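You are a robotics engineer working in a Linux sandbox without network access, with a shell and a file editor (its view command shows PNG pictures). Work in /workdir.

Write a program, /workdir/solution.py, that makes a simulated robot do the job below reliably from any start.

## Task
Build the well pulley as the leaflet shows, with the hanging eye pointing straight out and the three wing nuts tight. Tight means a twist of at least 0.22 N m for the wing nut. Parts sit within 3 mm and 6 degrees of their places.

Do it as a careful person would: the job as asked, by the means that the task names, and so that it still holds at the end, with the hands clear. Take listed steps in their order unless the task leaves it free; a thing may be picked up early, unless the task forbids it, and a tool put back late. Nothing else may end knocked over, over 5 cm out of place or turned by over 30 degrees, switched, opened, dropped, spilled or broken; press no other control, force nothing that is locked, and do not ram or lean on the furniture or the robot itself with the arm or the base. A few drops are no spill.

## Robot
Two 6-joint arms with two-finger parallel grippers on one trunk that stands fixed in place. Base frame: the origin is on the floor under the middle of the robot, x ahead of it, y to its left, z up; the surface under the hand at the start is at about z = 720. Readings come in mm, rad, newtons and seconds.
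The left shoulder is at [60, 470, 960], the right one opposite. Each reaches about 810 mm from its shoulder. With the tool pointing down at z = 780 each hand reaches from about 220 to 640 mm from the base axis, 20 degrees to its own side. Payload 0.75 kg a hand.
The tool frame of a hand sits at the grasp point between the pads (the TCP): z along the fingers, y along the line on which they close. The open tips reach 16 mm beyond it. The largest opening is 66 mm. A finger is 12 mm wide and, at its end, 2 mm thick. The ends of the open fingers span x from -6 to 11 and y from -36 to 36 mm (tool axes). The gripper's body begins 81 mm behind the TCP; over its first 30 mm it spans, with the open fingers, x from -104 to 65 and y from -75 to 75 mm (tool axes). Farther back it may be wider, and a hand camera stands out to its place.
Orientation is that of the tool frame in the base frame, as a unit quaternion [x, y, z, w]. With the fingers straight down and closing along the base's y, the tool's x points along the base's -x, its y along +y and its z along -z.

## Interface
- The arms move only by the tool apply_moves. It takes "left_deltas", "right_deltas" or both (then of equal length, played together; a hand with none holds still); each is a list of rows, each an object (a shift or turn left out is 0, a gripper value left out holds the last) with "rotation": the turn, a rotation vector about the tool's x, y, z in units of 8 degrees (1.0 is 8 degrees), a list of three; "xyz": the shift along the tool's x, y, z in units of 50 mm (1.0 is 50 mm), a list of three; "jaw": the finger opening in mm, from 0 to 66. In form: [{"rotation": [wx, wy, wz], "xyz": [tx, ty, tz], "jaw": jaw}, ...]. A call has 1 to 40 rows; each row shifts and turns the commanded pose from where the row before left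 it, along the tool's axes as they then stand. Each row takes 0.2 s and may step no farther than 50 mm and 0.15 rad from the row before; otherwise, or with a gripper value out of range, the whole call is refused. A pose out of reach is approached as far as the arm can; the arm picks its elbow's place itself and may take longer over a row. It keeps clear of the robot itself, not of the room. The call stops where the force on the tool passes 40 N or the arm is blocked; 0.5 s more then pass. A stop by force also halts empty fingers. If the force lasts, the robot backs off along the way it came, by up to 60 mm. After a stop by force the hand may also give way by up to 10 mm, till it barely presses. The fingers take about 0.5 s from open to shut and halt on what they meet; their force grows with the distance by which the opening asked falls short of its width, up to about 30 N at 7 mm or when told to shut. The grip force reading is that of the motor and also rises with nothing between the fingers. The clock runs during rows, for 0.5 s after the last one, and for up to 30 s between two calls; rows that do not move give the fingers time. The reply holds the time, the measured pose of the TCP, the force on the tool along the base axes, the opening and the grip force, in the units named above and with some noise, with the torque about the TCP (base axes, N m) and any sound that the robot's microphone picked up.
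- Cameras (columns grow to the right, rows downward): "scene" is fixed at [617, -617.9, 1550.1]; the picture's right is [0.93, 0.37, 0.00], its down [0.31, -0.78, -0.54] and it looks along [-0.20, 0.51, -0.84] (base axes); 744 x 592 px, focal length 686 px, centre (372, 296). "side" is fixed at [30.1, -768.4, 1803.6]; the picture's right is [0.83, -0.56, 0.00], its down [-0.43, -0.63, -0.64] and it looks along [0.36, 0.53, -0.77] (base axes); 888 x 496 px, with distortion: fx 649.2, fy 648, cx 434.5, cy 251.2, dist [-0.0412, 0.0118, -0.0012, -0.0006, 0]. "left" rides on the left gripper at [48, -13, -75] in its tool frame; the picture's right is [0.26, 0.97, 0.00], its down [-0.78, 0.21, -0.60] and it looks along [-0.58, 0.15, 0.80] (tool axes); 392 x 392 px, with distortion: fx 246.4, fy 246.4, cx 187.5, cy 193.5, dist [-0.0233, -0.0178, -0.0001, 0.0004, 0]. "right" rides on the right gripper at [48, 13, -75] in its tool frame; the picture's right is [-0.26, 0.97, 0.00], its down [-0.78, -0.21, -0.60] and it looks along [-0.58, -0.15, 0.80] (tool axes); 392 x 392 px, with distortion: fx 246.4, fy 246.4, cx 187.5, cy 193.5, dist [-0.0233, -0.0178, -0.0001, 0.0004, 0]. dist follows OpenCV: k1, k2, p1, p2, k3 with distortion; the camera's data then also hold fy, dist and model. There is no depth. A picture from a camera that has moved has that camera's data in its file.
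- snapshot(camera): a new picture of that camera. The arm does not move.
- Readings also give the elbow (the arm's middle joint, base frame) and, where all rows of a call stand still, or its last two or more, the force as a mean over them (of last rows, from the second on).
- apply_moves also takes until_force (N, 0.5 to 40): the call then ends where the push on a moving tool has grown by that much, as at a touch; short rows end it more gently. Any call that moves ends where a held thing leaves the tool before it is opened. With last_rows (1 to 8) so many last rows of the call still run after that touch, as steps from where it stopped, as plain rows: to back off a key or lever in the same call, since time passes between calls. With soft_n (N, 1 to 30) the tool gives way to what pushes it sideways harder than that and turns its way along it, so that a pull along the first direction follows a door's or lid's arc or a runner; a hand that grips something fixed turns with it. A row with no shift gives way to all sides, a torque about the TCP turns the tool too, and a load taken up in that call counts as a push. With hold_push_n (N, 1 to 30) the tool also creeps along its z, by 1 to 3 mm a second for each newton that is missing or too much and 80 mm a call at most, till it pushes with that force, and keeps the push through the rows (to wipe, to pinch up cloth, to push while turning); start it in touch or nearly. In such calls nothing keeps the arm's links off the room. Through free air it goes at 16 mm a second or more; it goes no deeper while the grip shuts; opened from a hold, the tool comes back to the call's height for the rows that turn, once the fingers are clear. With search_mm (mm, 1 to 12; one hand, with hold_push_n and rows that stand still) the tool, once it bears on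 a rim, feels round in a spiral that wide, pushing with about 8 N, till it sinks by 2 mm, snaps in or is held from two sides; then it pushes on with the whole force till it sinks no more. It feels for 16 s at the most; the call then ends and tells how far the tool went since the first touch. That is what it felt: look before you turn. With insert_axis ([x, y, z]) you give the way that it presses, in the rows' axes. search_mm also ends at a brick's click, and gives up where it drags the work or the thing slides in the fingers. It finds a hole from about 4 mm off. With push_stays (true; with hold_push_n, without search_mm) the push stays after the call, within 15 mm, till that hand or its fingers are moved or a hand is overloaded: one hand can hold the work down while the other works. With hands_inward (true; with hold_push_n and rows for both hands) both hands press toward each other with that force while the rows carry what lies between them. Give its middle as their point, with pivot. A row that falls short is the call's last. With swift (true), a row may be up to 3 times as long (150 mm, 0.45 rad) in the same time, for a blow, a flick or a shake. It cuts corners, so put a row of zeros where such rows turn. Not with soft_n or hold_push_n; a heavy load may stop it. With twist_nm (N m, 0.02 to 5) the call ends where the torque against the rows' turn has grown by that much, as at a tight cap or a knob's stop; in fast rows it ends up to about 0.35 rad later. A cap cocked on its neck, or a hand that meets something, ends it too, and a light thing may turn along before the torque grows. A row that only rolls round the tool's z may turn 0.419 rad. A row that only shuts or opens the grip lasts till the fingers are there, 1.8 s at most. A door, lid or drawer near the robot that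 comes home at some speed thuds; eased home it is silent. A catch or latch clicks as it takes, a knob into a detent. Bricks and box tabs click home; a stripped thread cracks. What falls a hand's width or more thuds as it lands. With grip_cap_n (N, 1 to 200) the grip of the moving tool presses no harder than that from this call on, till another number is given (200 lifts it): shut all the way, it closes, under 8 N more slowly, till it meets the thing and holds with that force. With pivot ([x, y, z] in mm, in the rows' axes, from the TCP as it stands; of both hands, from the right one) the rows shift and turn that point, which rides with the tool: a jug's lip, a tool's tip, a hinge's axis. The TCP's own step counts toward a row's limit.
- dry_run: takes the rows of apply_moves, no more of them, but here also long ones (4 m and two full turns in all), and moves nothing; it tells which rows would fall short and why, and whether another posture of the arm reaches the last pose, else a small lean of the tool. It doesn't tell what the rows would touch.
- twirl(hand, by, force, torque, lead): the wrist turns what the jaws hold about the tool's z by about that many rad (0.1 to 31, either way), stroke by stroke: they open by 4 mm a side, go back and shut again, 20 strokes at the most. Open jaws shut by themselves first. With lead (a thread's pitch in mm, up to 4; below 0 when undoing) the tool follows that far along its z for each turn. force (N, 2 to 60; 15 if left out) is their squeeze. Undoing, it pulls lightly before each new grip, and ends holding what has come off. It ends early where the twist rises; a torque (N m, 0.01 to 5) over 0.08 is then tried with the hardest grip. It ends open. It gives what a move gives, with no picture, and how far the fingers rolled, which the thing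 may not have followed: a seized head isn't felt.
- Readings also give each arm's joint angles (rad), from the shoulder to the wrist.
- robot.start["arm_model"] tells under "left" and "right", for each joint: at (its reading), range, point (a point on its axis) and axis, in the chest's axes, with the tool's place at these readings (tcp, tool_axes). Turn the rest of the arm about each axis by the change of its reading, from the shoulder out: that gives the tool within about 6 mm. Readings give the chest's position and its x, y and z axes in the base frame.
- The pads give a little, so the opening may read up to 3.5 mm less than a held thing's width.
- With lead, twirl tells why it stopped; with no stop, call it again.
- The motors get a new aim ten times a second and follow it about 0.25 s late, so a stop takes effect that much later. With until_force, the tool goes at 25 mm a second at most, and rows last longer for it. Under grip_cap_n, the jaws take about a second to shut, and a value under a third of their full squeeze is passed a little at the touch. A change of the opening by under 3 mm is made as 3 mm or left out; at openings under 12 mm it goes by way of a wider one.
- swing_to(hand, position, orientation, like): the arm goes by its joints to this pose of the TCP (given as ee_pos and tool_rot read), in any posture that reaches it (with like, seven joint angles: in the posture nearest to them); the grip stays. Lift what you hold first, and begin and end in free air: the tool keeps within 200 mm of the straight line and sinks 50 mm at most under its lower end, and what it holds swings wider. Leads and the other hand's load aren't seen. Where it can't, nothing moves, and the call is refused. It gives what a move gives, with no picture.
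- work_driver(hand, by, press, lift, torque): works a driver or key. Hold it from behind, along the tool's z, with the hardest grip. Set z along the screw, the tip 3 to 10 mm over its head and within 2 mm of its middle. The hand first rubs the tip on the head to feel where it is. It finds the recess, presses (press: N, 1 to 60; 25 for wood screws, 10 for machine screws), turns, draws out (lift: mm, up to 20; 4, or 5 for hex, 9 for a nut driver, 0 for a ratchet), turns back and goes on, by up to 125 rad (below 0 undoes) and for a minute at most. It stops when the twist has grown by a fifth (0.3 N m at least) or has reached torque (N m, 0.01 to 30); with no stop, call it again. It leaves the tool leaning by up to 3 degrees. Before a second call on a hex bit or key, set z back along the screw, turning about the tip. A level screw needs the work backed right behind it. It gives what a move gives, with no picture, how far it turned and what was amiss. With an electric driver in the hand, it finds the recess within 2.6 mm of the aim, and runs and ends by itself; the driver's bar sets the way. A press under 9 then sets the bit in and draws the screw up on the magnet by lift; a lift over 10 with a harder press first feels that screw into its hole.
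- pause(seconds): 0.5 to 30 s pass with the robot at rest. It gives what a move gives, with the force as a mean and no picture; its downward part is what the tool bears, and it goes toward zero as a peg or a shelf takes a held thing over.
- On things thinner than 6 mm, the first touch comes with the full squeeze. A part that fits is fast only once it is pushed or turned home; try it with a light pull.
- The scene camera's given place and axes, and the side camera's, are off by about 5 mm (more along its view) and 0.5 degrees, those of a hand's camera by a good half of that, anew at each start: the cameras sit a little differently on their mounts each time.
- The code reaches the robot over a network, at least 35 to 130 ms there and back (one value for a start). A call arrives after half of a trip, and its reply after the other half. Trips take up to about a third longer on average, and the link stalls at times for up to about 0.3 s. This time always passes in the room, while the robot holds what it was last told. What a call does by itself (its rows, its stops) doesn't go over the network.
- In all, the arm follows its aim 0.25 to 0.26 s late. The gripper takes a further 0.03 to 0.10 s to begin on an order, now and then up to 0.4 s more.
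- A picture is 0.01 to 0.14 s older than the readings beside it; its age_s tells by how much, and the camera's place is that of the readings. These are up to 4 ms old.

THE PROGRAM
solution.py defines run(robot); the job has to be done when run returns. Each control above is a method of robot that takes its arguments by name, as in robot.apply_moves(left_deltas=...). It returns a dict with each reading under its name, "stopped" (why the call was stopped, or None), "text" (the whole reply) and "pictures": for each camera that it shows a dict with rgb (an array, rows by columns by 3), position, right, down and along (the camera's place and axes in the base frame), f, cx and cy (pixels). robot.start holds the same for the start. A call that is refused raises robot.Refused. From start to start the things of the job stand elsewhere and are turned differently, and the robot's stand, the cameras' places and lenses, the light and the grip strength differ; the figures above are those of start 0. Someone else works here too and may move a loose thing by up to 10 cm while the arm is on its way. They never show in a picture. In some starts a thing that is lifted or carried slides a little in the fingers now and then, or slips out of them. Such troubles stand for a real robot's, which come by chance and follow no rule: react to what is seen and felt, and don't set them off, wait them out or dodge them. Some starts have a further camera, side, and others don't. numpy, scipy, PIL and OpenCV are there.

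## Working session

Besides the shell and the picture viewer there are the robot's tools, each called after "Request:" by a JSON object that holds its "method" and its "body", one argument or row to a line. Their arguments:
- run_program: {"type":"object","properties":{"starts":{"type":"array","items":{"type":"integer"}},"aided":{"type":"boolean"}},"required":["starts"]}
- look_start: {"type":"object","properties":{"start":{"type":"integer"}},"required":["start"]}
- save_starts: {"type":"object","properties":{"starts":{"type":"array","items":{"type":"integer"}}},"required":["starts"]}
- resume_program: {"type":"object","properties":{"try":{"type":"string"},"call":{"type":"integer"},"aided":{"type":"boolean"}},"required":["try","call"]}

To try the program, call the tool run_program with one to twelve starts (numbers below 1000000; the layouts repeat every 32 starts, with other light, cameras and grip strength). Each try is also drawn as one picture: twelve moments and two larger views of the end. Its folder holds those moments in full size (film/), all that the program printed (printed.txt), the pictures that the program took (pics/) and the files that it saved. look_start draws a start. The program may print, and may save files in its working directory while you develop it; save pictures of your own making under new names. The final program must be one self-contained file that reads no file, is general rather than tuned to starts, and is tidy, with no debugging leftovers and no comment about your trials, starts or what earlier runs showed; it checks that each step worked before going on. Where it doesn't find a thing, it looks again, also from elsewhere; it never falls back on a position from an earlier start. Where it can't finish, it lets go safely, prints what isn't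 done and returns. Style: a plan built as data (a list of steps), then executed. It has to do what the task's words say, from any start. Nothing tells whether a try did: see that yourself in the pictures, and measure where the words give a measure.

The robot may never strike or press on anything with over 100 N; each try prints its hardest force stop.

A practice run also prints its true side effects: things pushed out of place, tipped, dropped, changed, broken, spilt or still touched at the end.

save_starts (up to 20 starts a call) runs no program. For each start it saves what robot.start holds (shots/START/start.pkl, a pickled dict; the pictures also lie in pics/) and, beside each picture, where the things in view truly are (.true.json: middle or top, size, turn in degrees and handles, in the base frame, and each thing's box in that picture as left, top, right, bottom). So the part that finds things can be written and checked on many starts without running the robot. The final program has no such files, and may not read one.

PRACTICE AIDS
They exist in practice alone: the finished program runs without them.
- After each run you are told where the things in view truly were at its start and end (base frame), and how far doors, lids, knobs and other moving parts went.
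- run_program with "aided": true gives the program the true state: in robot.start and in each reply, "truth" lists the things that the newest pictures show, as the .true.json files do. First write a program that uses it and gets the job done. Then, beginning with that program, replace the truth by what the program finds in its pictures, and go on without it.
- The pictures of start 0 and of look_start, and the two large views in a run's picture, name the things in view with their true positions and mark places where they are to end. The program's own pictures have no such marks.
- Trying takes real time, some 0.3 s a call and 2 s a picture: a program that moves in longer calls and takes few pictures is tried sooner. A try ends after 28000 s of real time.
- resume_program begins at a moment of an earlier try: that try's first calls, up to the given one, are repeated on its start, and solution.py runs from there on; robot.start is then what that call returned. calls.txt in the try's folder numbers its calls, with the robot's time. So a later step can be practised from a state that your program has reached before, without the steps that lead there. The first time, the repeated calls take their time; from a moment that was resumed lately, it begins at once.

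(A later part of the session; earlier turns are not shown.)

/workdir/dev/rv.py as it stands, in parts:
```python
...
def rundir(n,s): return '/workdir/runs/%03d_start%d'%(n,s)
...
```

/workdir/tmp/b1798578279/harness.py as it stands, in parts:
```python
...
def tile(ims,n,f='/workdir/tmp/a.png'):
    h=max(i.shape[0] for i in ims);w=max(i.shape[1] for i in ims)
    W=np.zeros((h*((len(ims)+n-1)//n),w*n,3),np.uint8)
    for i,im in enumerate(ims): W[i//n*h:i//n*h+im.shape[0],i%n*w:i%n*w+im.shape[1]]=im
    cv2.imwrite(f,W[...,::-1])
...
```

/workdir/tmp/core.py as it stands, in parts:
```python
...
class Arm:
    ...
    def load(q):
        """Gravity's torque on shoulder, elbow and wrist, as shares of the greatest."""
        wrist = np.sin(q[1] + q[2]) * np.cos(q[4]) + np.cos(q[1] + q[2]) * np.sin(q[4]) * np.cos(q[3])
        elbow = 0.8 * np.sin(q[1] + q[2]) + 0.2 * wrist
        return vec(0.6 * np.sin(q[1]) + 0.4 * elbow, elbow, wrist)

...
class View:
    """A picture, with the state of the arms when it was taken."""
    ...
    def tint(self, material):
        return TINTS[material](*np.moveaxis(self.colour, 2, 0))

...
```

Request:
{"method": "run_program", "body": {
  "starts": [320,323,324,327,337,340,341,348],
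  "aided": false
}}

```text
start 320: the program ran to its end; ended at 2682 s after 1813 calls; force stops 0; side effects: none; picture: runs/032_start320/film.png
truly, at the start (base frame, mm): studded strap middle [557.0, -27.0, 753.0], turned -89.0 degrees; nylon washer middle [510.0, -290.0, 739.0], turned -90.0 degrees; nylon washer middle [510.0, -348.0, 739.0], turned -90.0 degrees; brass bush middle [422.0, -359.0, 742.0], turned -79.0 degrees; pulley wheel middle [525.0, 200.0, 742.0], turned -145.0 degrees; spacer sleeve middle [440.0, -259.0, 747.0], turned -121.0 degrees; hanging eye middle [580.0, -319.0, 745.0], turned -90.0 degrees; drilled strap middle [507.0, 348.0, 739.0], turned 2.0 degrees; wing nut middle [543.0, -230.0, 735.0], turned 98.0 degrees; wing nut middle [552.0, -397.0, 728.0], turned -124.0 degrees; wing nut middle [426.0, -315.0, 735.0], turned 144.0 degrees; rubber work mat middle [557.0, -27.0, 722.0], turned -89.0 degrees; wheel board middle [509.0, 278.0, 729.0], turned -88.0 degrees; small parts board middle [515.0, -290.0, 732.0], turned -90.0 degrees; leaflet middle [750.0, -10.0, 853.0], turned -90.0 degrees
truly, at the end (base frame, mm): studded strap middle [506.0, -24.0, 753.0], turned -99.0 degrees; nylon washer middle [505.0, -24.0, 731.0], turned -44.0 degrees; nylon washer middle [506.0, -24.0, 762.0], turned -64.0 degrees; brass bush middle [506.0, -24.0, 746.0], turned -4.0 degrees; pulley wheel middle [506.0, -24.0, 746.0], turned 124.0 degrees; spacer sleeve middle [517.0, 49.0, 747.0], turned -54.0 degrees; hanging eye middle [491.0, -124.0, 747.0], turned -98.0 degrees; drilled strap middle [506.0, -23.0, 766.0], turned -99.0 degrees; wing nut middle [517.0, 49.0, 778.0], turned -121.0 degrees; wing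 nut middle [494.0, -97.0, 778.0], turned -61.0 degrees; wing nut middle [506.0, -24.0, 778.0], turned -12.0 degrees; small parts board middle [515.0, -289.0, 732.0], turned -90.0 degrees; wheel board middle [509.0, 278.0, 729.0], turned -88.0 degrees; blue t-shirt middle [564.0, -656.0, 765.0], its own corners (two of the hem, then the upper outer ends) [[663.0, -700.0, 722.0], [630.0, -681.0, 721.0], [660.0, -616.0, 750.0], [661.0, -631.0, 724.0]], the middle of its top edge [505.0, -634.0, 798.0], 12% lying open
Done: find the kit.
Done: lay the studded strap on the mat.
Done: put a washer on the middle stud.
Done: put the bush on the middle stud.
Done: put the wheel on the bush.
Done: put the second washer on the middle stud.
Done: put the sleeve on one end stud.
Done: put the eye on the other end stud.
Done: put the drilled strap on the studs.
Done: bring the drilled strap right down.
Done: point the eye straight out.
Done: run a wing nut down over the eye.
Done: run a wing nut down over the wheel.
Done: run a wing nut down over the sleeve.
Done: see that the eye still points straight out.
The nut has taken a twist of 1.20 N m.
Done: tighten the nut over the eye.
The nut has taken a twist of 1.17 N m.
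Done: tighten the nut over the sleeve.
The nut has taken a twist of 0.41 N m.
Done: tighten the nut over the wheel.
Done: check the pulley.

start 323: the program ran to its end; ended at 2075 s after 1266 calls; force stops 0; side effects: none; picture: runs/032_start323/film.png
truly, at the start (base frame, mm): studded strap middle [422.0, -42.0, 753.0], turned -90.0 degrees; nylon washer middle [410.0, -290.0, 739.0], turned -90.0 degrees; nylon washer middle [410.0, -348.0, 739.0], turned -90.0 degrees; brass bush middle [311.0, -229.0, 742.0], turned -142.0 degrees; pulley wheel middle [428.0, 240.0, 742.0], turned 96.0 degrees; spacer sleeve middle [356.0, -245.0, 747.0], turned -4.0 degrees; hanging eye middle [480.0, -319.0, 745.0], turned -90.0 degrees; drilled strap middle [397.0, 351.0, 739.0], turned 3.0 degrees; wing nut middle [537.0, -236.0, 726.0], turned 99.0 degrees; wing nut middle [343.0, -290.0, 739.0], turned -90.0 degrees; wing nut middle [343.0, -348.0, 739.0], turned -90.0 degrees; small parts board middle [415.0, -290.0, 732.0], turned -90.0 degrees; rubber work mat middle [422.0, -42.0, 722.0], turned -90.0 degrees; wheel board middle [401.0, 281.0, 729.0], turned -87.0 degrees; leaflet middle [650.0, -10.0, 853.0], turned -90.0 degrees; blue t-shirt middle [463.0, -656.0, 765.0], its own corners (two of the hem, then the upper outer ends) [[563.0, -700.0, 722.0], [530.0, -681.0, 721.0], [560.0, -616.0, 750.0], [560.0, -631.0, 724.0]], the middle of its top edge [405.0, -634.0, 798.0], 12% lying open
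truly, at the end (base frame, mm): studded strap middle [420.0, -34.0, 753.0], turned -97.0 degrees; nylon washer middle [420.0, -34.0, 762.0], turned 54.0 degrees; nylon washer middle [420.0, -35.0, 731.0], turned 52.0 degrees; brass bush middle [420.0, -35.0, 746.0], turned 51.0 degrees; pulley wheel middle [420.0, -35.0, 746.0], turned 141.0 degrees; spacer sleeve middle [428.0, 39.0, 747.0], turned 81.0 degrees; hanging eye middle [408.0, -136.0, 747.0], turned -97.0 degrees; drilled strap middle [420.0, -34.0, 766.0], turned 83.0 degrees; wing nut middle [429.0, 39.0, 778.0], turned 153.0 degrees; wing nut middle [411.0, -108.0, 778.0], turned -98.0 degrees; wing nut middle [420.0, -34.0, 778.0], turned 84.0 degrees; small parts board middle [415.0, -289.0, 732.0], turned -90.0 degrees; wheel board middle [401.0, 281.0, 729.0], turned -87.0 degrees; blue t-shirt middle [463.0, -656.0, 765.0], its own corners (two of the hem, then the upper outer ends) [[563.0, -700.0, 722.0], [530.0, -681.0, 721.0], [560.0, -616.0, 750.0], [560.0, -631.0, 724.0]], the middle of its top edge [405.0, -634.0, 798.0], 12% lying open; low wooden stool middle [613.0, 600.0, 790.0], turned -93.0 degrees
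Done: find the kit.
Done: lay the studded strap on the mat.
Done: put a washer on the middle stud.
Done: put the bush on the middle stud.
Done: put the wheel on the bush.
Done: put the second washer on the middle stud.
Done: put the sleeve on one end stud.
Done: put the eye on the other end stud.
Done: put the drilled strap on the studs.
Done: bring the drilled strap right down.
Done: point the eye straight out.
Done: run a wing nut down over the eye.
Done: run a wing nut down over the wheel.
Done: run a wing nut down over the sleeve.
Done: see that the eye still points straight out.
The nut has taken a twist of 1.16 N m.
Done: tighten the nut over the eye.
The nut has taken a twist of 1.31 N m.
Done: tighten the nut over the sleeve.
The nut has taken a twist of 0.40 N m.
Done: tighten the nut over the wheel.
  the nut is 3.1 mm and 0 degrees off
  the nut is 3.0 mm and 0 degrees off
Done: check the pulley.

start 324: the program ran to its end; ended at 1549 s after 1045 calls; force stops 0; side effects: none; picture: runs/032_start324/film.png
truly, at the start (base frame, mm): studded strap middle [554.0, -31.0, 753.0], turned -90.0 degrees; nylon washer middle [510.0, -290.0, 739.0], turned -90.0 degrees; nylon washer middle [510.0, -348.0, 739.0], turned -90.0 degrees; brass bush middle [399.0, -178.0, 728.0], turned 25.0 degrees; pulley wheel middle [531.0, 212.0, 742.0], turned -90.0 degrees; spacer sleeve middle [595.0, -250.0, 747.0], turned -110.0 degrees; hanging eye middle [580.0, -319.0, 745.0], turned -90.0 degrees; drilled strap middle [531.0, 327.0, 739.0], turned 0.0 degrees; wing nut middle [454.0, -219.0, 735.0], turned -163.0 degrees; wing nut middle [443.0, -290.0, 739.0], turned -90.0 degrees; wing nut middle [443.0, -348.0, 739.0], turned -90.0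 degrees; small parts board middle [515.0, -290.0, 732.0], turned -90.0 degrees; rubber work mat middle [554.0, -31.0, 722.0], turned -90.0 degrees; wheel board middle [531.0, 257.0, 729.0], turned -90.0 degrees; leaflet middle [750.0, -10.0, 853.0], turned -90.0 degrees
truly, at the end (base frame, mm): studded strap middle [504.0, -41.0, 753.0], turned -92.0 degrees; nylon washer middle [504.0, -41.0, 762.0], turned -39.0 degrees; nylon washer middle [505.0, -41.0, 731.0], turned -41.0 degrees; brass bush middle [504.0, -41.0, 746.0], turned -8.0 degrees; pulley wheel middle [505.0, -42.0, 746.0], turned -72.0 degrees; spacer sleeve middle [507.0, 33.0, 747.0], turned -57.0 degrees; hanging eye middle [502.0, -143.0, 746.0], turned -91.0 degrees; drilled strap middle [494.0, 233.0, 731.0], turned -103.0 degrees; wing nut middle [451.0, -219.0, 735.0], turned -163.0 degrees; wing nut middle [440.0, -290.0, 739.0], turned -90.0 degrees; wing nut middle [440.0, -348.0, 739.0], turned -90.0 degrees; small parts board middle [512.0, -290.0, 732.0], turned -90.0 degrees; wheel board middle [526.0, 258.0, 729.0], turned -90.0 degrees; blue t-shirt middle [563.0, -656.0, 765.0], its own corners (two of the hem, then the upper outer ends) [[663.0, -700.0, 722.0], [630.0, -681.0, 721.0], [660.0, -616.0, 750.0], [660.0, -631.0, 724.0]], the middle of its top edge [505.0, -634.0, 798.0], 12% lying open
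Done: find the kit.
Done: lay the studded strap on the mat.
Done: put a washer on the middle stud.
Done: put the bush on the middle stud.
  the hand cannot bring the wheel to its stud as it holds it
Done: put the wheel on the bush.
Done: put the second washer on the middle stud.
Done: put the sleeve on one end stud.
Done: put the eye on the other end stud.
  the drilled strap does not go on to its stud
  no grip takes the drilled strap to its stud
  no grip takes the drilled strap to its stud
  no grip takes the drilled strap to its stud
  no grip takes the drilled strap to its stud
  no grip takes the drilled strap to its stud
  no grip takes the drilled strap to its stud
Not done: put the drilled strap on the studs; bring the drilled strap right down; point the eye straight out; run a wing nut down over the eye; run a wing nut down over the wheel; run a wing nut down over the sleeve; see that the eye still points straight out; tighten the nut over the eye; tighten the nut over the sleeve; tighten the nut over the wheel; check the pulley.

start 327: the program ran to its end; ended at 2617 s after 1679 calls; force stops 0; side effects: none; picture: runs/032_start327/film.png
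truly, at the start (base frame, mm): studded strap middle [533.0, -90.0, 753.0], turned -88.0 degrees; nylon washer middle [510.0, -340.0, 739.0], turned -90.0 degrees; nylon washer middle [510.0, -398.0, 739.0], turned -90.0 degrees; brass bush middle [496.0, -296.0, 742.0], turned -37.0 degrees; pulley wheel middle [523.0, 184.0, 742.0], turned 82.0 degrees; spacer sleeve middle [549.0, -270.0, 747.0], turned -38.0 degrees; hanging eye middle [605.0, -401.0, 736.0], turned 152.0 degrees; drilled strap middle [506.0, 292.0, 739.0], turned -4.0 degrees; wing nut middle [622.0, -290.0, 733.0], turned 12.0 degrees; wing nut middle [443.0, -340.0, 739.0], turned -90.0 degrees; wing nut middle [443.0, -398.0, 739.0], turned -90.0 degrees; small parts board middle [515.0, -340.0, 732.0], turned -90.0 degrees; rubber work mat middle [533.0, -90.0, 722.0], turned -88.0 degrees; wheel board middle [501.0, 222.0, 729.0], turned -94.0 degrees; blue t-shirt middle [563.0, -706.0, 765.0], its own corners (two of the hem, then the upper outer ends) [[663.0, -750.0, 722.0], [630.0, -731.0, 721.0], [660.0, -666.0, 750.0], [660.0, -681.0, 724.0]], the middle of its top edge [505.0, -684.0, 798.0], 12% lying open
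truly, at the end (base frame, mm): studded strap middle [474.0, -38.0, 753.0], turned -95.0 degrees; nylon washer middle [474.0, -39.0, 731.0], turned -35.0 degrees; nylon washer middle [474.0, -38.0, 762.0], turned -72.0 degrees; brass bush middle [474.0, -38.0, 746.0], turned -107.0 degrees; pulley wheel middle [474.0, -38.0, 746.0], turned 111.0 degrees; spacer sleeve middle [480.0, 35.0, 747.0], turned -71.0 degrees; hanging eye middle [465.0, -140.0, 747.0], turned -95.0 degrees; drilled strap middle [474.0, -39.0, 766.0], turned -95.0 degrees; wing nut middle [480.0, 35.0, 778.0], turned -131.0 degrees; wing nut middle [474.0, -38.0, 778.0], turned 165.0 degrees; wing nut middle [467.0, -112.0, 778.0], turned 158.0 degrees; small parts board middle [514.0, -340.0, 732.0], turned -90.0 degrees; wheel board middle [501.0, 222.0, 729.0], turned -94.0 degrees
Done: find the kit.
Done: lay the studded strap on the mat.
Done: put a washer on the middle stud.
Done: put the bush on the middle stud.
Done: put the wheel on the bush.
Done: put the second washer on the middle stud.
Done: put the sleeve on one end stud.
Done: put the eye on the other end stud.
Done: put the drilled strap on the studs.
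Done: bring the drilled strap right down.
Done: point the eye straight out.
Done: run a wing nut down over the eye.
Done: run a wing nut down over the wheel.
  no grip takes the nut to its stud
  the fingers met something on their way to the nut
  no grip takes the nut to its stud
Done: run a wing nut down over the sleeve.
Done: see that the eye still points straight out.
The nut has taken a twist of 1.21 N m.
Done: tighten the nut over the eye.
The nut has taken a twist of 1.46 N m.
Done: tighten the nut over the sleeve.
The nut has taken a twist of 0.41 N m.
Done: tighten the nut over the wheel.
Done: check the pulley.

start 337: the program ran to its end; ended at 2571 s after 1737 calls; force stops 0; side effects: none; picture: runs/032_start337/film.png
truly, at the start (base frame, mm): studded strap middle [547.0, -39.0, 753.0], turned -83.0 degrees; nylon washer middle [510.0, -290.0, 739.0], turned -90.0 degrees; nylon washer middle [510.0, -348.0, 739.0], turned -90.0 degrees; brass bush middle [411.0, -306.0, 742.0], turned -90.0 degrees; pulley wheel middle [516.0, 246.0, 742.0], turned -91.0 degrees; spacer sleeve middle [398.0, -183.0, 728.0], turned -150.0 degrees; hanging eye middle [631.0, -351.0, 736.0], turned -118.0 degrees; drilled strap middle [519.0, 361.0, 739.0], turned -1.0 degrees; wing nut middle [555.0, -230.0, 735.0], turned 166.0 degrees; wing nut middle [443.0, -290.0, 739.0], turned -90.0 degrees; wing nut middle [460.0, -348.0, 735.0], turned -54.0 degrees; small parts board middle [515.0, -290.0, 732.0], turned -90.0 degrees; rubber work mat middle [547.0, -39.0, 722.0], turned -83.0 degrees; wheel board middle [517.0, 291.0, 729.0], turned -91.0 degrees; leaflet middle [750.0, -10.0, 853.0], turned -90.0 degrees; blue t-shirt middle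 [564.0, -656.0, 765.0], its own corners (two of the hem, then the upper outer ends) [[663.0, -700.0, 722.0], [630.0, -681.0, 721.0], [660.0, -616.0, 750.0], [661.0, -631.0, 724.0]], the middle of its top edge [505.0, -634.0, 798.0], 12% lying open
truly, at the end (base frame, mm): studded strap middle [500.0, -31.0, 753.0], turned -96.0 degrees; nylon washer middle [499.0, -31.0, 762.0], turned -39.0 degrees; nylon washer middle [499.0, -31.0, 731.0], turned -38.0 degrees; brass bush middle [499.0, -31.0, 746.0], turned -9.0 degrees; pulley wheel middle [500.0, -31.0, 746.0], turned 171.0 degrees; hanging eye middle [489.0, -133.0, 747.0], turned -95.0 degrees; drilled strap middle [500.0, -31.0, 766.0], turned 84.0 degrees; wing nut middle [500.0, -31.0, 778.0], turned -40.0 degrees; wing nut middle [492.0, -105.0, 778.0], turned 42.0 degrees; wing nut middle [507.0, 42.0, 778.0], turned -132.0 degrees; wheel board middle [518.0, 290.0, 729.0], turned -91.0 degrees; small parts board middle [516.0, -290.0, 732.0], turned -90.0 degrees; blue t-shirt middle [564.0, -656.0, 765.0], its own corners (two of the hem, then the upper outer ends) [[663.0, -700.0, 722.0], [630.0, -681.0, 721.0], [660.0, -616.0, 750.0], [661.0, -631.0, 724.0]], the middle of its top edge [505.0, -634.0, 798.0], 12% lying open
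Done: find the kit.
Done: lay the studded strap on the mat.
Done: put a washer on the middle stud.
Done: put the bush on the middle stud.
Done: put the wheel on the bush.
Done: put the second washer on the middle stud.
Done: put the sleeve on one end stud.
Done: put the eye on the other end stud.
Done: put the drilled strap on the studs.
Done: bring the drilled strap right down.
Done: point the eye straight out.
Done: run a wing nut down over the eye.
Done: run a wing nut down over the wheel.
Done: run a wing nut down over the sleeve.
Done: see that the eye still points straight out.
The nut has taken a twist of 1.17 N m.
Done: tighten the nut over the eye.
The nut has taken a twist of 1.17 N m.
Done: tighten the nut over the sleeve.
The nut has taken a twist of 0.40 N m.
Done: tighten the nut over the wheel.
Done: check the pulley.

start 340: the program ran to its end; ended at 3044 s after 1984 calls; force stops 1, the hardest at 40 N; side effects: none; picture: runs/032_start340/film.png
truly, at the start (base frame, mm): studded strap middle [439.0, 141.0, 753.0], turned -15.0 degrees; nylon washer middle [417.0, -241.0, 739.0], turned -86.0 degrees; nylon washer middle [421.0, -299.0, 739.0], turned -86.0 degrees; brass bush middle [475.0, -199.0, 742.0], turned -165.0 degrees; pulley wheel middle [424.0, 281.0, 742.0], turned -85.0 degrees; spacer sleeve middle [294.0, -242.0, 728.0], turned 92.0 degrees; hanging eye middle [489.0, -265.0, 745.0], turned -86.0 degrees; drilled strap middle [415.0, 395.0, 739.0], turned 5.0 degrees; wing nut middle [330.0, -151.0, 728.0], turned 58.0 degrees; wing nut middle [456.0, -349.0, 728.0], turned -90.0 degrees; wing nut middle [358.0, -318.0, 735.0], turned 57.0 degrees; rubber work mat middle [465.0, 25.0, 722.0],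 turned -90.0 degrees; leaflet middle [650.0, 40.0, 853.0], turned -90.0 degrees; wheel board middle [421.0, 326.0, 729.0], turned -85.0 degrees; small parts board middle [422.0, -240.0, 732.0], turned -86.0 degrees
truly, at the end (base frame, mm): studded strap middle [415.0, -14.0, 753.0], turned -109.0 degrees; nylon washer middle [415.0, -14.0, 762.0], turned -142.0 degrees; nylon washer middle [415.0, -14.0, 731.0], turned -150.0 degrees; brass bush middle [415.0, -13.0, 746.0], turned 53.0 degrees; pulley wheel middle [414.0, -13.0, 746.0], turned -139.0 degrees; spacer sleeve middle [439.0, 56.0, 747.0], turned 112.0 degrees; hanging eye middle [381.0, -110.0, 747.0], turned -110.0 degrees; drilled strap middle [416.0, -14.0, 766.0], turned 71.0 degrees; wing nut middle [439.0, 56.0, 778.0], turned -49.0 degrees; wing nut middle [391.0, -84.0, 778.0], turned -132.0 degrees; wing nut middle [415.0, -14.0, 778.0], turned -111.0 degrees; wheel board middle [421.0, 326.0, 729.0], turned -85.0 degrees; blue t-shirt middle [463.0, -606.0, 765.0], its own corners (two of the hem, then the upper outer ends) [[563.0, -650.0, 722.0], [530.0, -631.0, 721.0], [560.0, -566.0, 750.0], [560.0, -581.0, 724.0]], the middle of its top edge [405.0, -584.0, 798.0], 12% lying open; small parts board middle [421.0, -240.0, 732.0], turned -86.0 degrees
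Done: find the kit.
Done: lay the studded strap on the mat.
Done: put a washer on the middle stud.
Done: put the bush on the middle stud.
Done: put the wheel on the bush.
Done: put the second washer on the middle stud.
Done: put the sleeve on one end stud.
Done: put the eye on the other end stud.
Done: put the drilled strap on the studs.
Done: bring the drilled strap right down.
Done: point the eye straight out.
  no grip takes the nut to its stud
Done: run a wing nut down over the eye.
Done: run a wing nut down over the wheel.
  no grip takes the nut to its stud
  the left hand did not get there: stopped in row 2 (left hand): the force on the tool passed its limit at 40 N (the readings are from after the stop); the commanded pose is now the measured one
Done: run a wing nut down over the sleeve.
Done: see that the eye still points straight out.
The nut has taken a twist of 1.18 N m.
Done: tighten the nut over the eye.
The nut has taken a twist of 1.44 N m.
Done: tighten the nut over the sleeve.
The nut has taken a twist of 0.41 N m.
Done: tighten the nut over the wheel.
Done: check the pulley.

start 341: the program ran to its end; ended at 2563 s after 1574 calls; force stops 0; side effects: none; picture: runs/032_start341/film.png
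truly, at the start (base frame, mm): studded strap middle [465.0, -25.0, 753.0], turned -90.0 degrees; nylon washer middle [410.0, -290.0, 739.0], turned -90.0 degrees; nylon washer middle [410.0, -348.0, 739.0], turned -90.0 degrees; brass bush middle [504.0, -192.0, 733.0], turned 145.0 degrees; pulley wheel middle [426.0, 184.0, 742.0], turned 115.0 degrees; spacer sleeve middle [418.0, -208.0, 747.0], turned 124.0 degrees; hanging eye middle [480.0, -319.0, 745.0], turned -90.0 degrees; drilled strap middle [430.0, 329.0, 739.0], turned 0.0 degrees; wing nut middle [343.0, -232.0, 739.0], turned -90.0 degrees; wing nut middle [370.0, -356.0, 735.0], turned 85.0 degrees; wing nut middle [462.0, -401.0, 726.0], turned 44.0 degrees; rubber work mat middle [465.0, -25.0, 722.0], turned -90.0 degrees; small parts board middle [415.0, -290.0, 732.0], turned -90.0 degrees; leaflet middle [650.0, -10.0, 853.0], turned -90.0 degrees; wheel board middle [430.0, 259.0, 729.0], turned -90.0 degrees; blue t-shirt middle [464.0, -656.0, 765.0], its own corners (two of the hem, then the upper outer ends) [[563.0, -700.0, 722.0], [530.0, -681.0, 721.0], [560.0, -616.0, 750.0], [561.0, -631.0, 724.0]], the middle of its top edge [405.0, -634.0, 798.0], 12% lying open
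truly, at the end (base frame, mm): studded strap middle [415.0, -50.0, 753.0], turned -105.0 degrees; nylon washer middle [415.0, -50.0, 762.0], turned 48.0 degrees; nylon washer middle [415.0, -50.0, 731.0], turned 16.0 degrees; pulley wheel middle [415.0, -50.0, 746.0], turned 139.0 degrees; spacer sleeve middle [434.0, 21.0, 747.0], turned 177.0 degrees; hanging eye middle [390.0, -149.0, 747.0], turned -104.0 degrees; drilled strap middle [416.0, -50.0, 766.0], turned 76.0 degrees; wing nut middle [397.0, -122.0, 778.0], turned -161.0 degrees; wing nut middle [434.0, 21.0, 778.0], turned -36.0 degrees; wing nut middle [415.0, -50.0, 778.0], turned -107.0 degrees; small parts board middle [415.0, -290.0, 732.0], turned -90.0 degrees; wheel board middle [430.0, 259.0, 729.0], turned -90.0 degrees; blue t-shirt middle [464.0, -656.0, 765.0], its own corners (two of the hem, then the upper outer ends) [[563.0, -700.0, 722.0], [530.0, -681.0, 721.0], [560.0, -616.0, 750.0], [561.0, -631.0, 724.0]], the middle of its top edge [405.0, -634.0, 798.0], 12% lying open; low wooden stool middle [613.0, 600.0, 790.0], turned -93.0 degrees
Done: find the kit.
Done: lay the studded strap on the mat.
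Done: put a washer on the middle stud.
Done: put the bush on the middle stud.
Done: put the wheel on the bush.
Done: put the second washer on the middle stud.
Done: put the sleeve on one end stud.
Done: put the eye on the other end stud.
Done: put the drilled strap on the studs.
Done: bring the drilled strap right down.
Done: point the eye straight out.
Done: run a wing nut down over the eye.
Done: run a wing nut down over the wheel.
Done: run a wing nut down over the sleeve.
Done: see that the eye still points straight out.
The nut has taken a twist of 1.15 N m.
Done: tighten the nut over the eye.
The nut has taken a twist of 1.21 N m.
Done: tighten the nut over the sleeve.
  the left hand did not get there: stopped in row 3 (left hand): the held thing left the tool; the commanded pose is now the measured one
The nut has taken a twist of 0.42 N m.
Done: tighten the nut over the wheel.
  the nut is 3.3 mm and 0 degrees off
  the nut is 3.3 mm and 0 degrees off
  the nut is 3.3 mm and 0 degrees off
  the nut is 3.3 mm and 0 degrees off
  the nut is 3.3 mm and 0 degrees off
  the nut is 3.3 mm and 0 degrees off
  the nut is 3.3 mm and 0 degrees off
Not done: check the pulley.

start 348: the program ran to its end; ended at 1114 s after 547 calls; force stops 0; side effects: none; picture: runs/032_start348/film.png
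truly, at the start (base frame, mm): studded strap middle [493.0, 12.0, 753.0], turned -85.0 degrees; nylon washer middle [460.0, -240.0, 739.0], turned -90.0 degrees; nylon washer middle [460.0, -298.0, 739.0], turned -90.0 degrees; brass bush middle [363.0, -251.0, 742.0], turned 4.0 degrees; pulley wheel middle [466.0, 264.0, 742.0], turned 55.0 degrees; spacer sleeve middle [531.0, -211.0, 747.0], turned 55.0 degrees; hanging eye middle [577.0, -297.0, 736.0], turned -160.0 degrees; drilled strap middle [470.0, 399.0, 739.0], turned -4.0 degrees; wing nut middle [587.0, -194.0, 726.0], turned 82.0 degrees; wing nut middle [393.0, -240.0, 739.0], turned -90.0 degrees; wing nut middle [375.0, -319.0, 735.0], turned -125.0 degrees; small parts board middle [465.0, -240.0, 732.0], turned -90.0 degrees; rubber work mat middle [493.0, 12.0, 722.0], turned -85.0 degrees; blue t-shirt middle [514.0, -606.0, 765.0], its own corners (two of the hem, then the upper outer ends) [[613.0, -650.0, 722.0], [580.0, -631.0, 721.0], [610.0, -566.0, 750.0], [611.0, -581.0, 724.0]], the middle of its top edge [455.0, -584.0, 798.0], 12% lying open; leaflet middle [700.0, 40.0, 853.0], turned -90.0 degrees; wheel board middle [465.0, 329.0, 729.0], turned -94.0 degrees
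truly, at the end (base frame, mm): studded strap middle [493.0, 12.0, 753.0], turned -85.0 degrees; nylon washer middle [460.0, -240.0, 739.0], turned -90.0 degrees; nylon washer middle [460.0, -298.0, 739.0], turned -90.0 degrees; brass bush middle [363.0, -251.0, 742.0], turned 4.0 degrees; pulley wheel middle [466.0, 264.0, 742.0], turned 55.0 degrees; spacer sleeve middle [531.0, -211.0, 747.0], turned 55.0 degrees; hanging eye middle [577.0, -297.0, 736.0], turned -160.0 degrees; drilled strap middle [470.0, 399.0, 739.0], turned -4.0 degrees; wing nut middle [587.0, -194.0, 726.0], turned 82.0 degrees; wing nut middle [393.0, -240.0, 739.0], turned -90.0 degrees; wing nut middle [375.0, -319.0, 735.0], turned -125.0 degrees; wheel board middle [465.0, 329.0, 729.0], turned -94.0 degrees; small parts board middle [465.0, -240.0, 732.0], turned -90.0 degrees; blue t-shirt middle [514.0, -606.0, 765.0], its own corners (two of the hem, then the upper outer ends) [[613.0, -650.0, 722.0], [580.0, -631.0, 721.0], [610.0, -566.0, 750.0], [611.0, -581.0, 724.0]], the middle of its top edge [455.0, -584.0, 798.0], 12% lying open
  the wheel board is not to be seen
  the wheel board is not to be seen
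  the wheel board is not to be seen
  the wheel board is not to be seen
  the wheel board is not to be seen
  the wheel board is not to be seen
  the wheel board is not to be seen
Not done: find the kit; lay the studded strap on the mat; put a washer on the middle stud; put the bush on the middle stud; put the wheel on the bush; put the second washer on the middle stud; put the sleeve on one end stud; put the eye on the other end stud; put the drilled strap on the studs; bring the drilled strap right down; point the eye straight out; run a wing nut down over the eye; run a wing nut down over the wheel; run a wing nut down over the sleeve; see that the eye still points straight out; tighten the nut over the eye; tighten the nut over the sleeve; tighten the nut over the wheel; check the pulley.
```

```bash
cd /workdir; ls runs/032_start348 runs/032_start348/pics | head -40; ls runs/032_start324/pics | wc -l; cat dev/harness.py; df -h . | tail -1
```

```text
runs/032_start348:
calls.txt
film
film.png
pics
printed.txt
solution.py

runs/032_start348/pics:
000_left.json
000_left.png
000_right.json
000_right.png
000_scene.json
000_scene.png
000_side.json
000_side.png
005_left.json
005_left.png
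007_left.json
007_left.png
010_left.json
010_left.png
012_left.json
012_left.png
015_left.json
015_left.png
017_left.json
017_left.png
021_right.json
021_right.png
024_right.json
024_right.png
026_right.json
026_right.png
029_right.json
029_right.png
031_right.json
031_right.png
034_right.json
390
# development harness: imported by the throw-away solution.py
import pickle,os,time,sys,io
import core
from core import *
np.set_printoptions(precision=1,suppress=True,linewidth=200)
KIND={'rubber work mat':('mat',2),'small parts board':('parts board',12),'wheel board':('wheel board',9),'studded strap':('studded strap',28),'drilled strap':('drilled strap',2),'nylon washer':('washer',2),'brass bush':('bush',13),'spacer sleeve':('sleeve',18),'pulley wheel':('wheel',13),'hanging eye':('eye',0),'wing nut':('nut',10),'leaflet':('leaflet',0)}
class Spy:
    """counts calls and logs replies"""
    def __init__(s,robot,n=0):
        s.r=robot;s.start=robot.start;s.Refused=robot.Refused;s.n=n;s.log=[]
    def __getattr__(s,k):
        f=getattr(s.r,k)
        def g(**kw):
            r=f(**kw);s.n+=1
            s.log.append((s.n,k,kw,{a:b for a,b in r.items() if a not in('pictures','text')}))
            if any(w in r['text'] for w in('heard','sound','microphone')) and LOG: log('   SOUND',s.n,r['text'][-120:].replace('\n',' '))
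            if 'truth' in r: s.truth=r['truth']
            return r
        return g
class P(pickle.Pickler):
    def persistent_id(s,o):
        for k,v in SHAPES.items():
            if o is v: return k
        if isinstance(o,Spy): return '@robot'
class U(pickle.Unpickler):
    robot=None
    def persistent_load(s,k): return s.robot if k=='@robot' else SHAPES[k]
def save(rig,name,*extra):
    with open(f'cp_{name}.pkl','wb') as f: P(f).dump((rig.robot.n,rig,extra))
    print('checkpoint',name,'call',rig.robot.n)
def load(path,robot=None):
    u=U(open(path,'rb'));u.robot=Spy(robot) if robot else None
    n,rig,extra=u.load()
    if robot: rig.robot.n=n
    return (rig,*extra)
def truth_things(robot):
    seen={}
    return [t for t in robot.start['truth'] if t['name'] in KIND]
def from_truth(robot,cls=None):
    robot=Spy(robot);T=truth_things(robot)
    rig=(cls or Rig)(robot,[KIND[t['name']][0] for t in T])
    for th,t in zip(rig.tracker.things,T):
        if t['tilt']>1: continue
        p=vec(*t['centre']);p[2]=t['foot_top_z'][0] if t['tilt']==0 else p[2]-KIND[t['name']][1]
        if th.kind=='leaflet': p=p-rot(Z*t['yaw']*DEG)@Y*96.5
        rig.tracker.put(th,flat(p,t['yaw']*DEG),(1,1,.1,.001,.001,.01) if t['tilt']==0 else (1,1,1,.02,.02,.02))
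    return rig
def kind(rig,k): return [t for t in rig.tracker.things if t.kind==k]
def overlay(v,pairs,z=2,roi=None,mask=False):
    im=cv2.resize(v.rgb,None,fx=z,fy=z,interpolation=cv2.INTER_CUBIC)
    if mask: im[cv2.resize(v.free,im.shape[1::-1],interpolation=0)==0,2]=120
    for i,(sh,p) in enumerate(pairs):
        e=edges_in(v,sh,p,[x for j,x in enumerate(pairs) if j!=i])
        for x,y in np.rint((e.pixels+.5)*z-.5).astype(int):
            if x>=0 and y>=0: im[y:y+1,x:x+2]=(0,255,0)
    if roi is not None:
        c,h=roi;u=np.clip(np.rint(v.pixels(np.array(c,float))*z).astype(int),h,np.array(im.shape[1::-1])-h);im=im[u[1]-h:u[1]+h,u[0]-h:u[0]+h]
    return im
def tile(ims,n,f='/workdir/tmp/a.png'):
    h=max(i.shape[0] for i in ims);w=max(i.shape[1] for i in ims)
    W=np.zeros((h*((len(ims)+n-1)//n),w*n,3),np.uint8)
    for i,im in enumerate(ims): W[i//n*h:i//n*h+im.shape[0],i%n*w:i%n*w+im.shape[1]]=im
    cv2.imwrite(f,W[...,::-1])
SHOTS=[]
def shot(rig,hand,things=None,fit=True):
    v=rig.look(hand,things) if fit else rig.view(hand)
    pairs=[(t.kind,rig.where(t)) for t in rig.tracker.known()]
    v._ridges=None;del v.colour
    SHOTS.append((v,pairs,hand.tool))
    return v
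def dump(rig):
    pickle.dump((SHOTS,rig.robot.log),open('shots.pkl','wb'))
def tr(rig,name): return [(t['centre'],t['yaw'],t['tilt']) for t in rig.robot.truth if name in t['name']]
def joint_move(rig,hand,goal,**kw):
    q=hand.solve(goal);assert hand.reaches(q),q
    n=np.abs((q-hand.q)*vec(550,550,400,200,200,150)).max()/28
    rig.follow(hand,[hand.q+(q-hand.q)*s for s in eased(n)],**kw)

import copy,builtins,traceback
LOG=None;T0=time.time()
def log(*a):
    LOG.write(' '.join(str(x) for x in a).replace('np.float64','')+'\n');LOG.flush()
def near_truth(rig,thing):
    T=[t for t in getattr(rig.robot,'truth',None) or [] if KIND.get(t['name'],[0])[0]==thing.kind]
    if not T or thing.pose is None: return ''
    c=rig.where(thing).out(thing.shape.centre);t=min(T,key=lambda t:norm(vec(*t['centre'])-c))
    return 'TRUE%s y%.0f t%s'%(np.array(t['centre']).astype(int),t['yaw'],t['tilt'])
def desc(rig,t):
    if t.pose is None: return t.kind+' None'
    p=rig.where(t);return '%s %s y%.0f t%.0f s%.2f %s'%(t.kind,p.out(t.shape.centre).round().astype(int),p.yaw/DEG,p.tilt/DEG,t.support,near_truth(rig,t))
def rel(rig,t,seat):
    p=rig.base.pose.inv()@rig.where(t);return '%s y%.0f t%.1f s%.2f'%(p.p-X*seat.along,p.yaw/DEG,p.tilt/DEG,t.support)
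class Dev(Builder):
    def L(s,*a): log('[%d|%d]'%(s.robot.n,len(SHOTS)),*a)
    def view(s,hand):
        v=Builder.view(s,hand);w=copy.copy(v);w._ridges=w.colour=w.rgb=w.free=w.gain=w._lit=None
        SHOTS.append([w,[(t.kind,s.where(t)) for t in s.tracker.known()],hand.tool,s.robot.n]);s.last_view=v;return v
    def reshot(s,hand):
        SHOTS[-1][0].pose=s.last_view.pose;SHOTS[-1][1:3]=[(t.kind,s.where(t)) for t in s.tracker.known()],hand.tool
    def look(s,hand,things=None):
        v=Builder.look(s,hand,things);s.reshot(hand);return v
    def refit(s,views,thing,*a):
        r=Builder.refit(s,views,thing,*a)
        if views and views[-1] is s.last_view: s.tracker.aim(s.last_view);s.reshot(s.hands[s.last_view.name])
        if r<.45 and thing.holder is None: s.L('  refit',thing.kind,'s%.2f'%r)
        return r
    def check_hold(s,hand,thing):
        p=thing.pose
        try: return Builder.check_hold(s,hand,thing)
        finally:
            if thing.holder is hand:
                c=thing.shape.centre;d=norm(p.out(c)-thing.pose.out(c));a=between(p.axis,thing.pose.axis)/DEG
                if d>1.5 or a>4 or thing.support<.55: s.L('  hold moved %.1f mm %.0f deg s%.2f w%.1f'%(d,a,thing.support,hand.width))
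    def survey(s):
        Builder.survey(s)
        for t in s.tracker.things[4:]: s.L('  ',desc(s,t))
    def inspect(s,thing):
        r=Builder.inspect(s,thing);s.L(' inspect',desc(s,thing));return r
    def look_over(s,*a):
        s.L(' look_over');return Builder.look_over(s,*a)
    def raster(s,n):
        s.L(' raster',n);return Builder.raster(s,n)
    def plan(s,thing,goals,limit=12.):
        t0=time.process_time();p=Builder.plan(s,thing,goals,limit)
        s.L(' plan',len(goals.costs),'%.1fs'%(time.process_time()-t0),p and '%s cost %.2f w%d tilt %.0f rise %.1f'%(p.hand.name,p.cost,p.grip.width,between((thing.pose@p.like@p.grip.tool).axis,-Z)/DEG,p.rise));return p
    def take(s,thing,plan,*a):
        Builder.take(s,thing,plan,*a);s.L(' took w%.1f'%plan.hand.width,desc(s,thing))
    def let_go(s,hand,thing):
        s.L(' let go',desc(s,thing),'F%.0f handtilt %.0f'%(hand.force[2],between(hand.tool.axis,-Z)/DEG));Builder.let_go(s,hand,thing)
    def put_on(s,hand,thing,seat):
        s.putting=thing,seat
        try: Builder.put_on(s,hand,thing,seat)
        finally: s.putting=None
    putting=None
    def lower(s,hand,*a):
        r=Builder.lower(s,hand,*a)
        if s.putting: s.L('  lowered left %.1f F%.0f'%(r,hand.force[2]),rel(s,*s.putting))
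        elif r>1.5: s.L('  lowered left %.1f F%.0f'%(r,hand.force[2]))
        return r
    def measure(s,seat,hand=None):
        r=Builder.measure(s,seat,hand);t=s.seated[seat];s.L(' measure',bool(hand),rel(s,t,seat),near_truth(s,t));s.reshot(hand or s.right);return r
    def press_home(s,seat): s.L(' PRESS');Builder.press_home(s,seat)
    def roll(s,hand,to,jaw,*a,**k):
        r=Builder.roll(s,hand,to,jaw,*a,**k)
        if jaw==SPANNER or not r: s.rolled='q5 %.2f T%.2f w%.1f %s'%(hand.q[5],-hand.torque@hand.tool.axis,hand.width,s.reply['stopped'] or '')
        if not r: s.L('  roll',jaw,s.rolled)
        return r
    rolled=''
    def watch_nut(s,hand,seat,*a):
        try: Builder.watch_nut(s,hand,seat,*a)
        finally: t=s.seated[seat];s.L('  nut',rel(s,t,seat),near_truth(s,t),s.rolled[:22],'base y%.0f'%(s.base.pose.yaw/DEG));s.rolled=''
    twists={}
    def steady(s,hand):
        was=s.helper is hand;Builder.steady(s,hand)
        if not was: s.L(' steady',hand.name,'w%.1f lean %.0f'%(hand.width,between(hand.tool.axis,-Z)/DEG),s.base.pose.into(hand.tool.out(PAD)),'F',hand.force,desc(s,s.base))
    def wrench(s,hand,seat,roll,tight):
        n=len(s.robot.log)
        try:
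            t=Builder.wrench(s,hand,seat,roll,tight);s.twists.setdefault(seat,[]).append(round(float(t),2));return t
        finally:
            h=hand.name;R=[r for _,k,_,r in s.robot.log[n:] if k=='apply_moves' and r[h+'_finger_force']>5]
            s.L('  wrench',seat.along,h,'tilt %.0f'%(between(hand.tool.axis,-Z)/DEG),' '.join('%.0f/%.2f/%.0f/%.0f'%(r[h+'_joint angles'][-1]/DEG,-vec(*r[h+'_wrist_torque'])@hand.read(r).axis,r[h+'_ft_force'][2],r[h+'_grip_width']) for r in R),desc(s,s.base))
    def rearrange(s,thing,seat,lying):
        s.L(' rearrange',lying);return Builder.rearrange(s,thing,seat,lying)
    def shake(s,hand):
        Builder.shake(s,hand);s.L(' shake w%.1f'%hand.width,[t['foot_top_z'] for t in getattr(s.robot,'truth',[]) if t['name']=='drilled strap'])
    def bed_strap(s):
        try: Builder.bed_strap(s)
        finally: t=s.seated[TOP_STRAP];s.L(' bedded',t.pose.out(np.outer((-PITCH,PITCH),X))[:,2],near_truth(s,t),[t['foot_top_z'] for t in getattr(s.robot,'truth',[]) if t['name']=='drilled strap'])
    def nudge(s,thing):
        s.L(' NUDGE');Builder.nudge(s,thing);s.L(' nudged',desc(s,thing))
    def recover(s):
        s.L(' recover');Builder.recover(s)
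def dev_run(robot,plan=None,cls=None,rig=None):
    """the program's own run, with a logging builder"""
    global LOG
    LOG=open('log.txt','w');spy=rig.robot if rig else Spy(robot);made=[];troubles=[]
    def make(r):
        made.append(rig or (cls or Dev)(r));return made[0]
    def say(t):
        made[0].L(('TROUBLE'+t if t[0]==' ' else t),'t%.0f cpu%.0f wall%.0f'%(made[0].reply.get('time',0),time.process_time(),time.time()-T0))
        if sys.exc_info()[0] not in (None,Trouble): log(traceback.format_exc());troubles.append(traceback.format_exc()[-300:])
        if t[0]==' ': troubles.append('%d:%s'%(spy.n,t.strip()[:70]))
        if t[:3]=='Not': troubles.append(t[:60])
    core.Builder,core.print=make,say
    if plan: core.PLAN=plan
    try: core.run(spy)
    except Exception:
        log(traceback.format_exc());troubles.append(traceback.format_exc()[-500:])
    finally:
        dump(made[0]);print('calls',spy.n,'cpu %.0f'%time.process_time(),troubles[:12],{s.along:t for s,t in made[0].twists.items()})
def truth_now(rig,*names):
    return [(t['name'].split()[-1],t['centre'],t['yaw'],t['tilt']) for t in rig.robot.truth if any(n in t['name'] for n in names)]
/dev/vda        252G  7.2G   74G   9% /
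```

View /workdir/runs/032_start348/film.png

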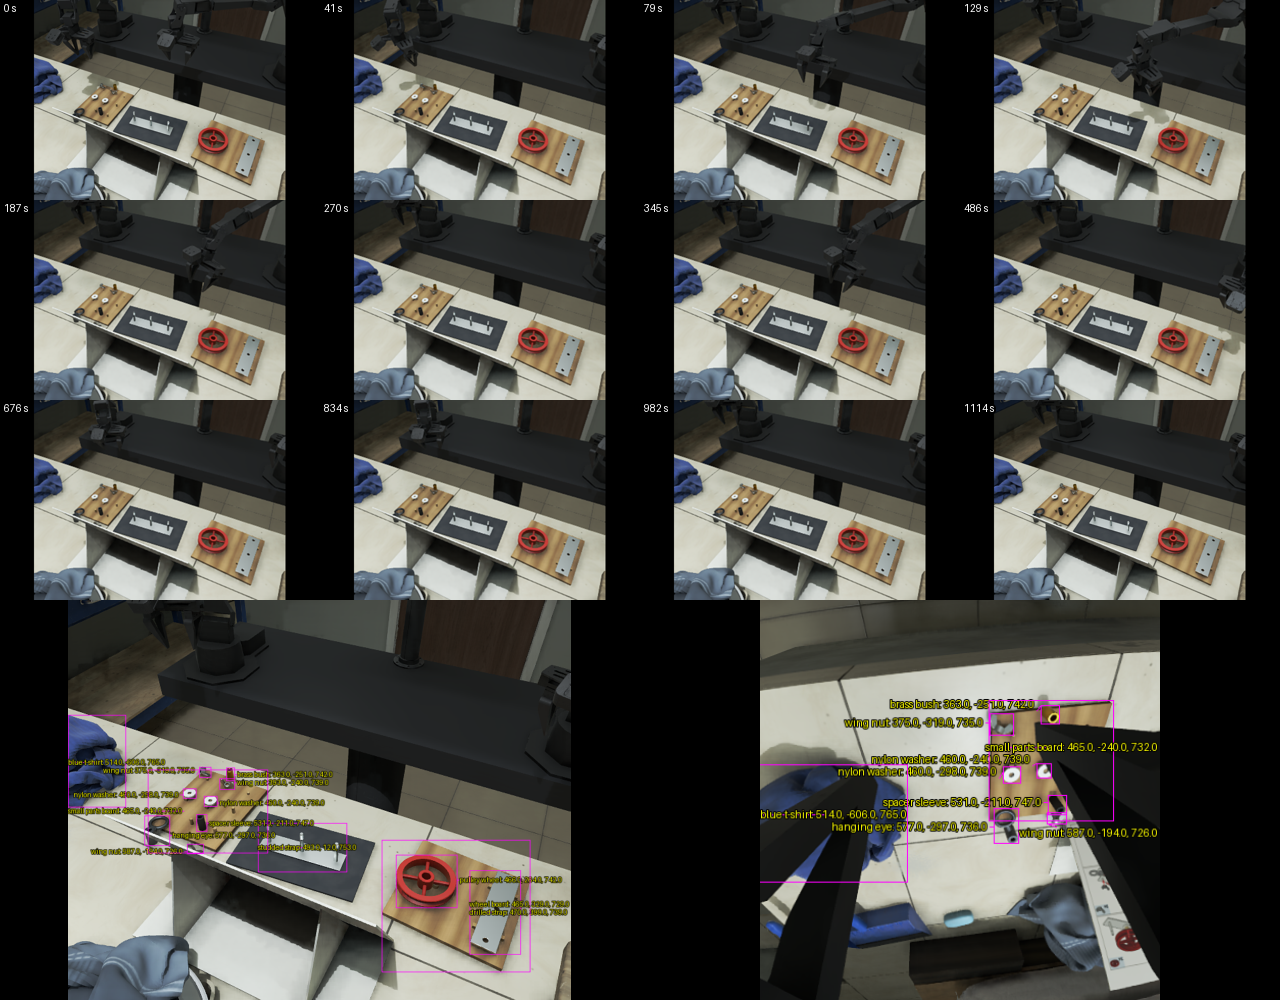

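View /workdir/runs/032_start324/film.png

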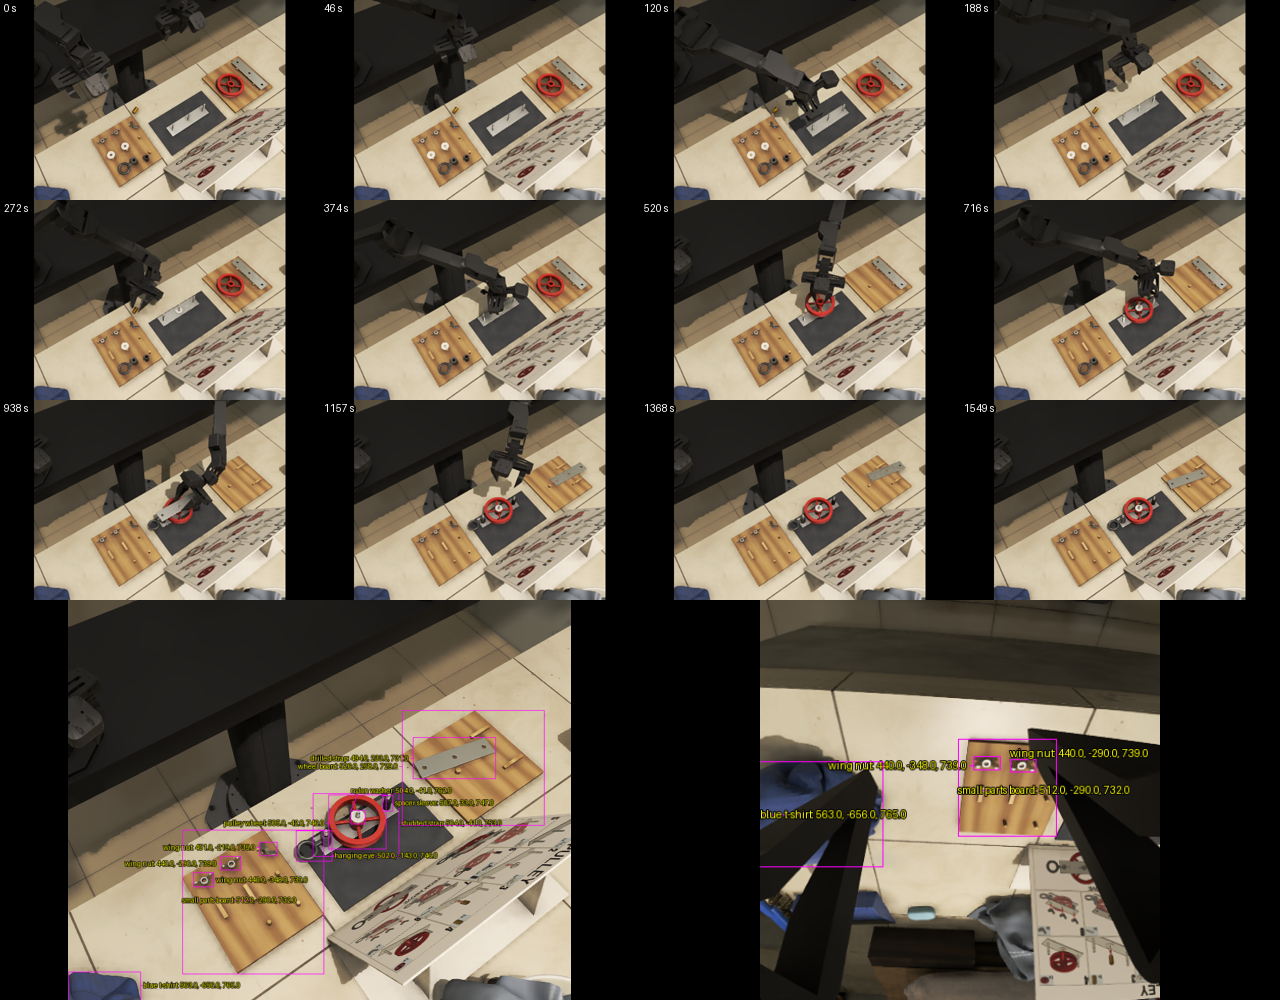

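```bash
cd /workdir/dev; cat ../src/p*.py > ../tmp/core.py; cat ../runs/032_start348/pics/005_left.json; echo; python3 - <<'E'
from rv import *
d=rundir(32,348)
F=sorted(glob.glob(d+'/pics/0[0-3]*_left.png'))[1:7]+sorted(glob.glob(d+'/pics/0[0-3]*_right.png'))[1:3]
ims=[]
for f in F:
    j=json.load(open(f[:-3]+'json'));j['rgb']=cv2.imread(f)[...,::-1].copy()
    v=View('left',j,None,None)
    ims.append(v.rgb);ims.append(np.repeat((v.tint('wood')*255).astype(np.uint8)[...,None],3,2))
tile(ims,4)
E
ls *.py | tr '\n' ' '
```

```text
{"position": [366.1, 427.9, 1006.0], "right": [-0.0841, 0.9965, 0.0072], "down": [0.8465, 0.0677, 0.5281], "along": [0.5257, 0.0505, -0.8491], "f": 246.4, "cx": 187.5, "cy": 193.5, "fy": 246.4, "dist": [-0.0233, -0.0178, -0.0001, 0.0004, 0], "model": "radial", "age_s": 0.026}
an1.py build.py cal1.py e1.py e2.py e3.py ed1.py ed10.py ed2.py ed3.py ed4.py ed5.py ed6.py ed7.py ed8.py ed9.py f1.py f2.py f3.py f4.py fit0.py harness.py joints.py kin.py lib.py offline.py ortho0.py q.py q2.py q20.py q21.py q22.py q23.py q24.py q25.py q26.py q27.py q28.py q29.py q3.py q30.py q31.py q32.py q33.py q34.py q35.py q36.py q37.py q38.py q39.py q4.py q40.py q41.py q42.py q43.py q44.py q45.py q46.py q47.py q48.py q49.py q5.py q50.py q51.py q52.py q6.py q7.py q8.py ramp.py rv.py shapefit.py sub.py t.py t1.py vis0.py 
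```

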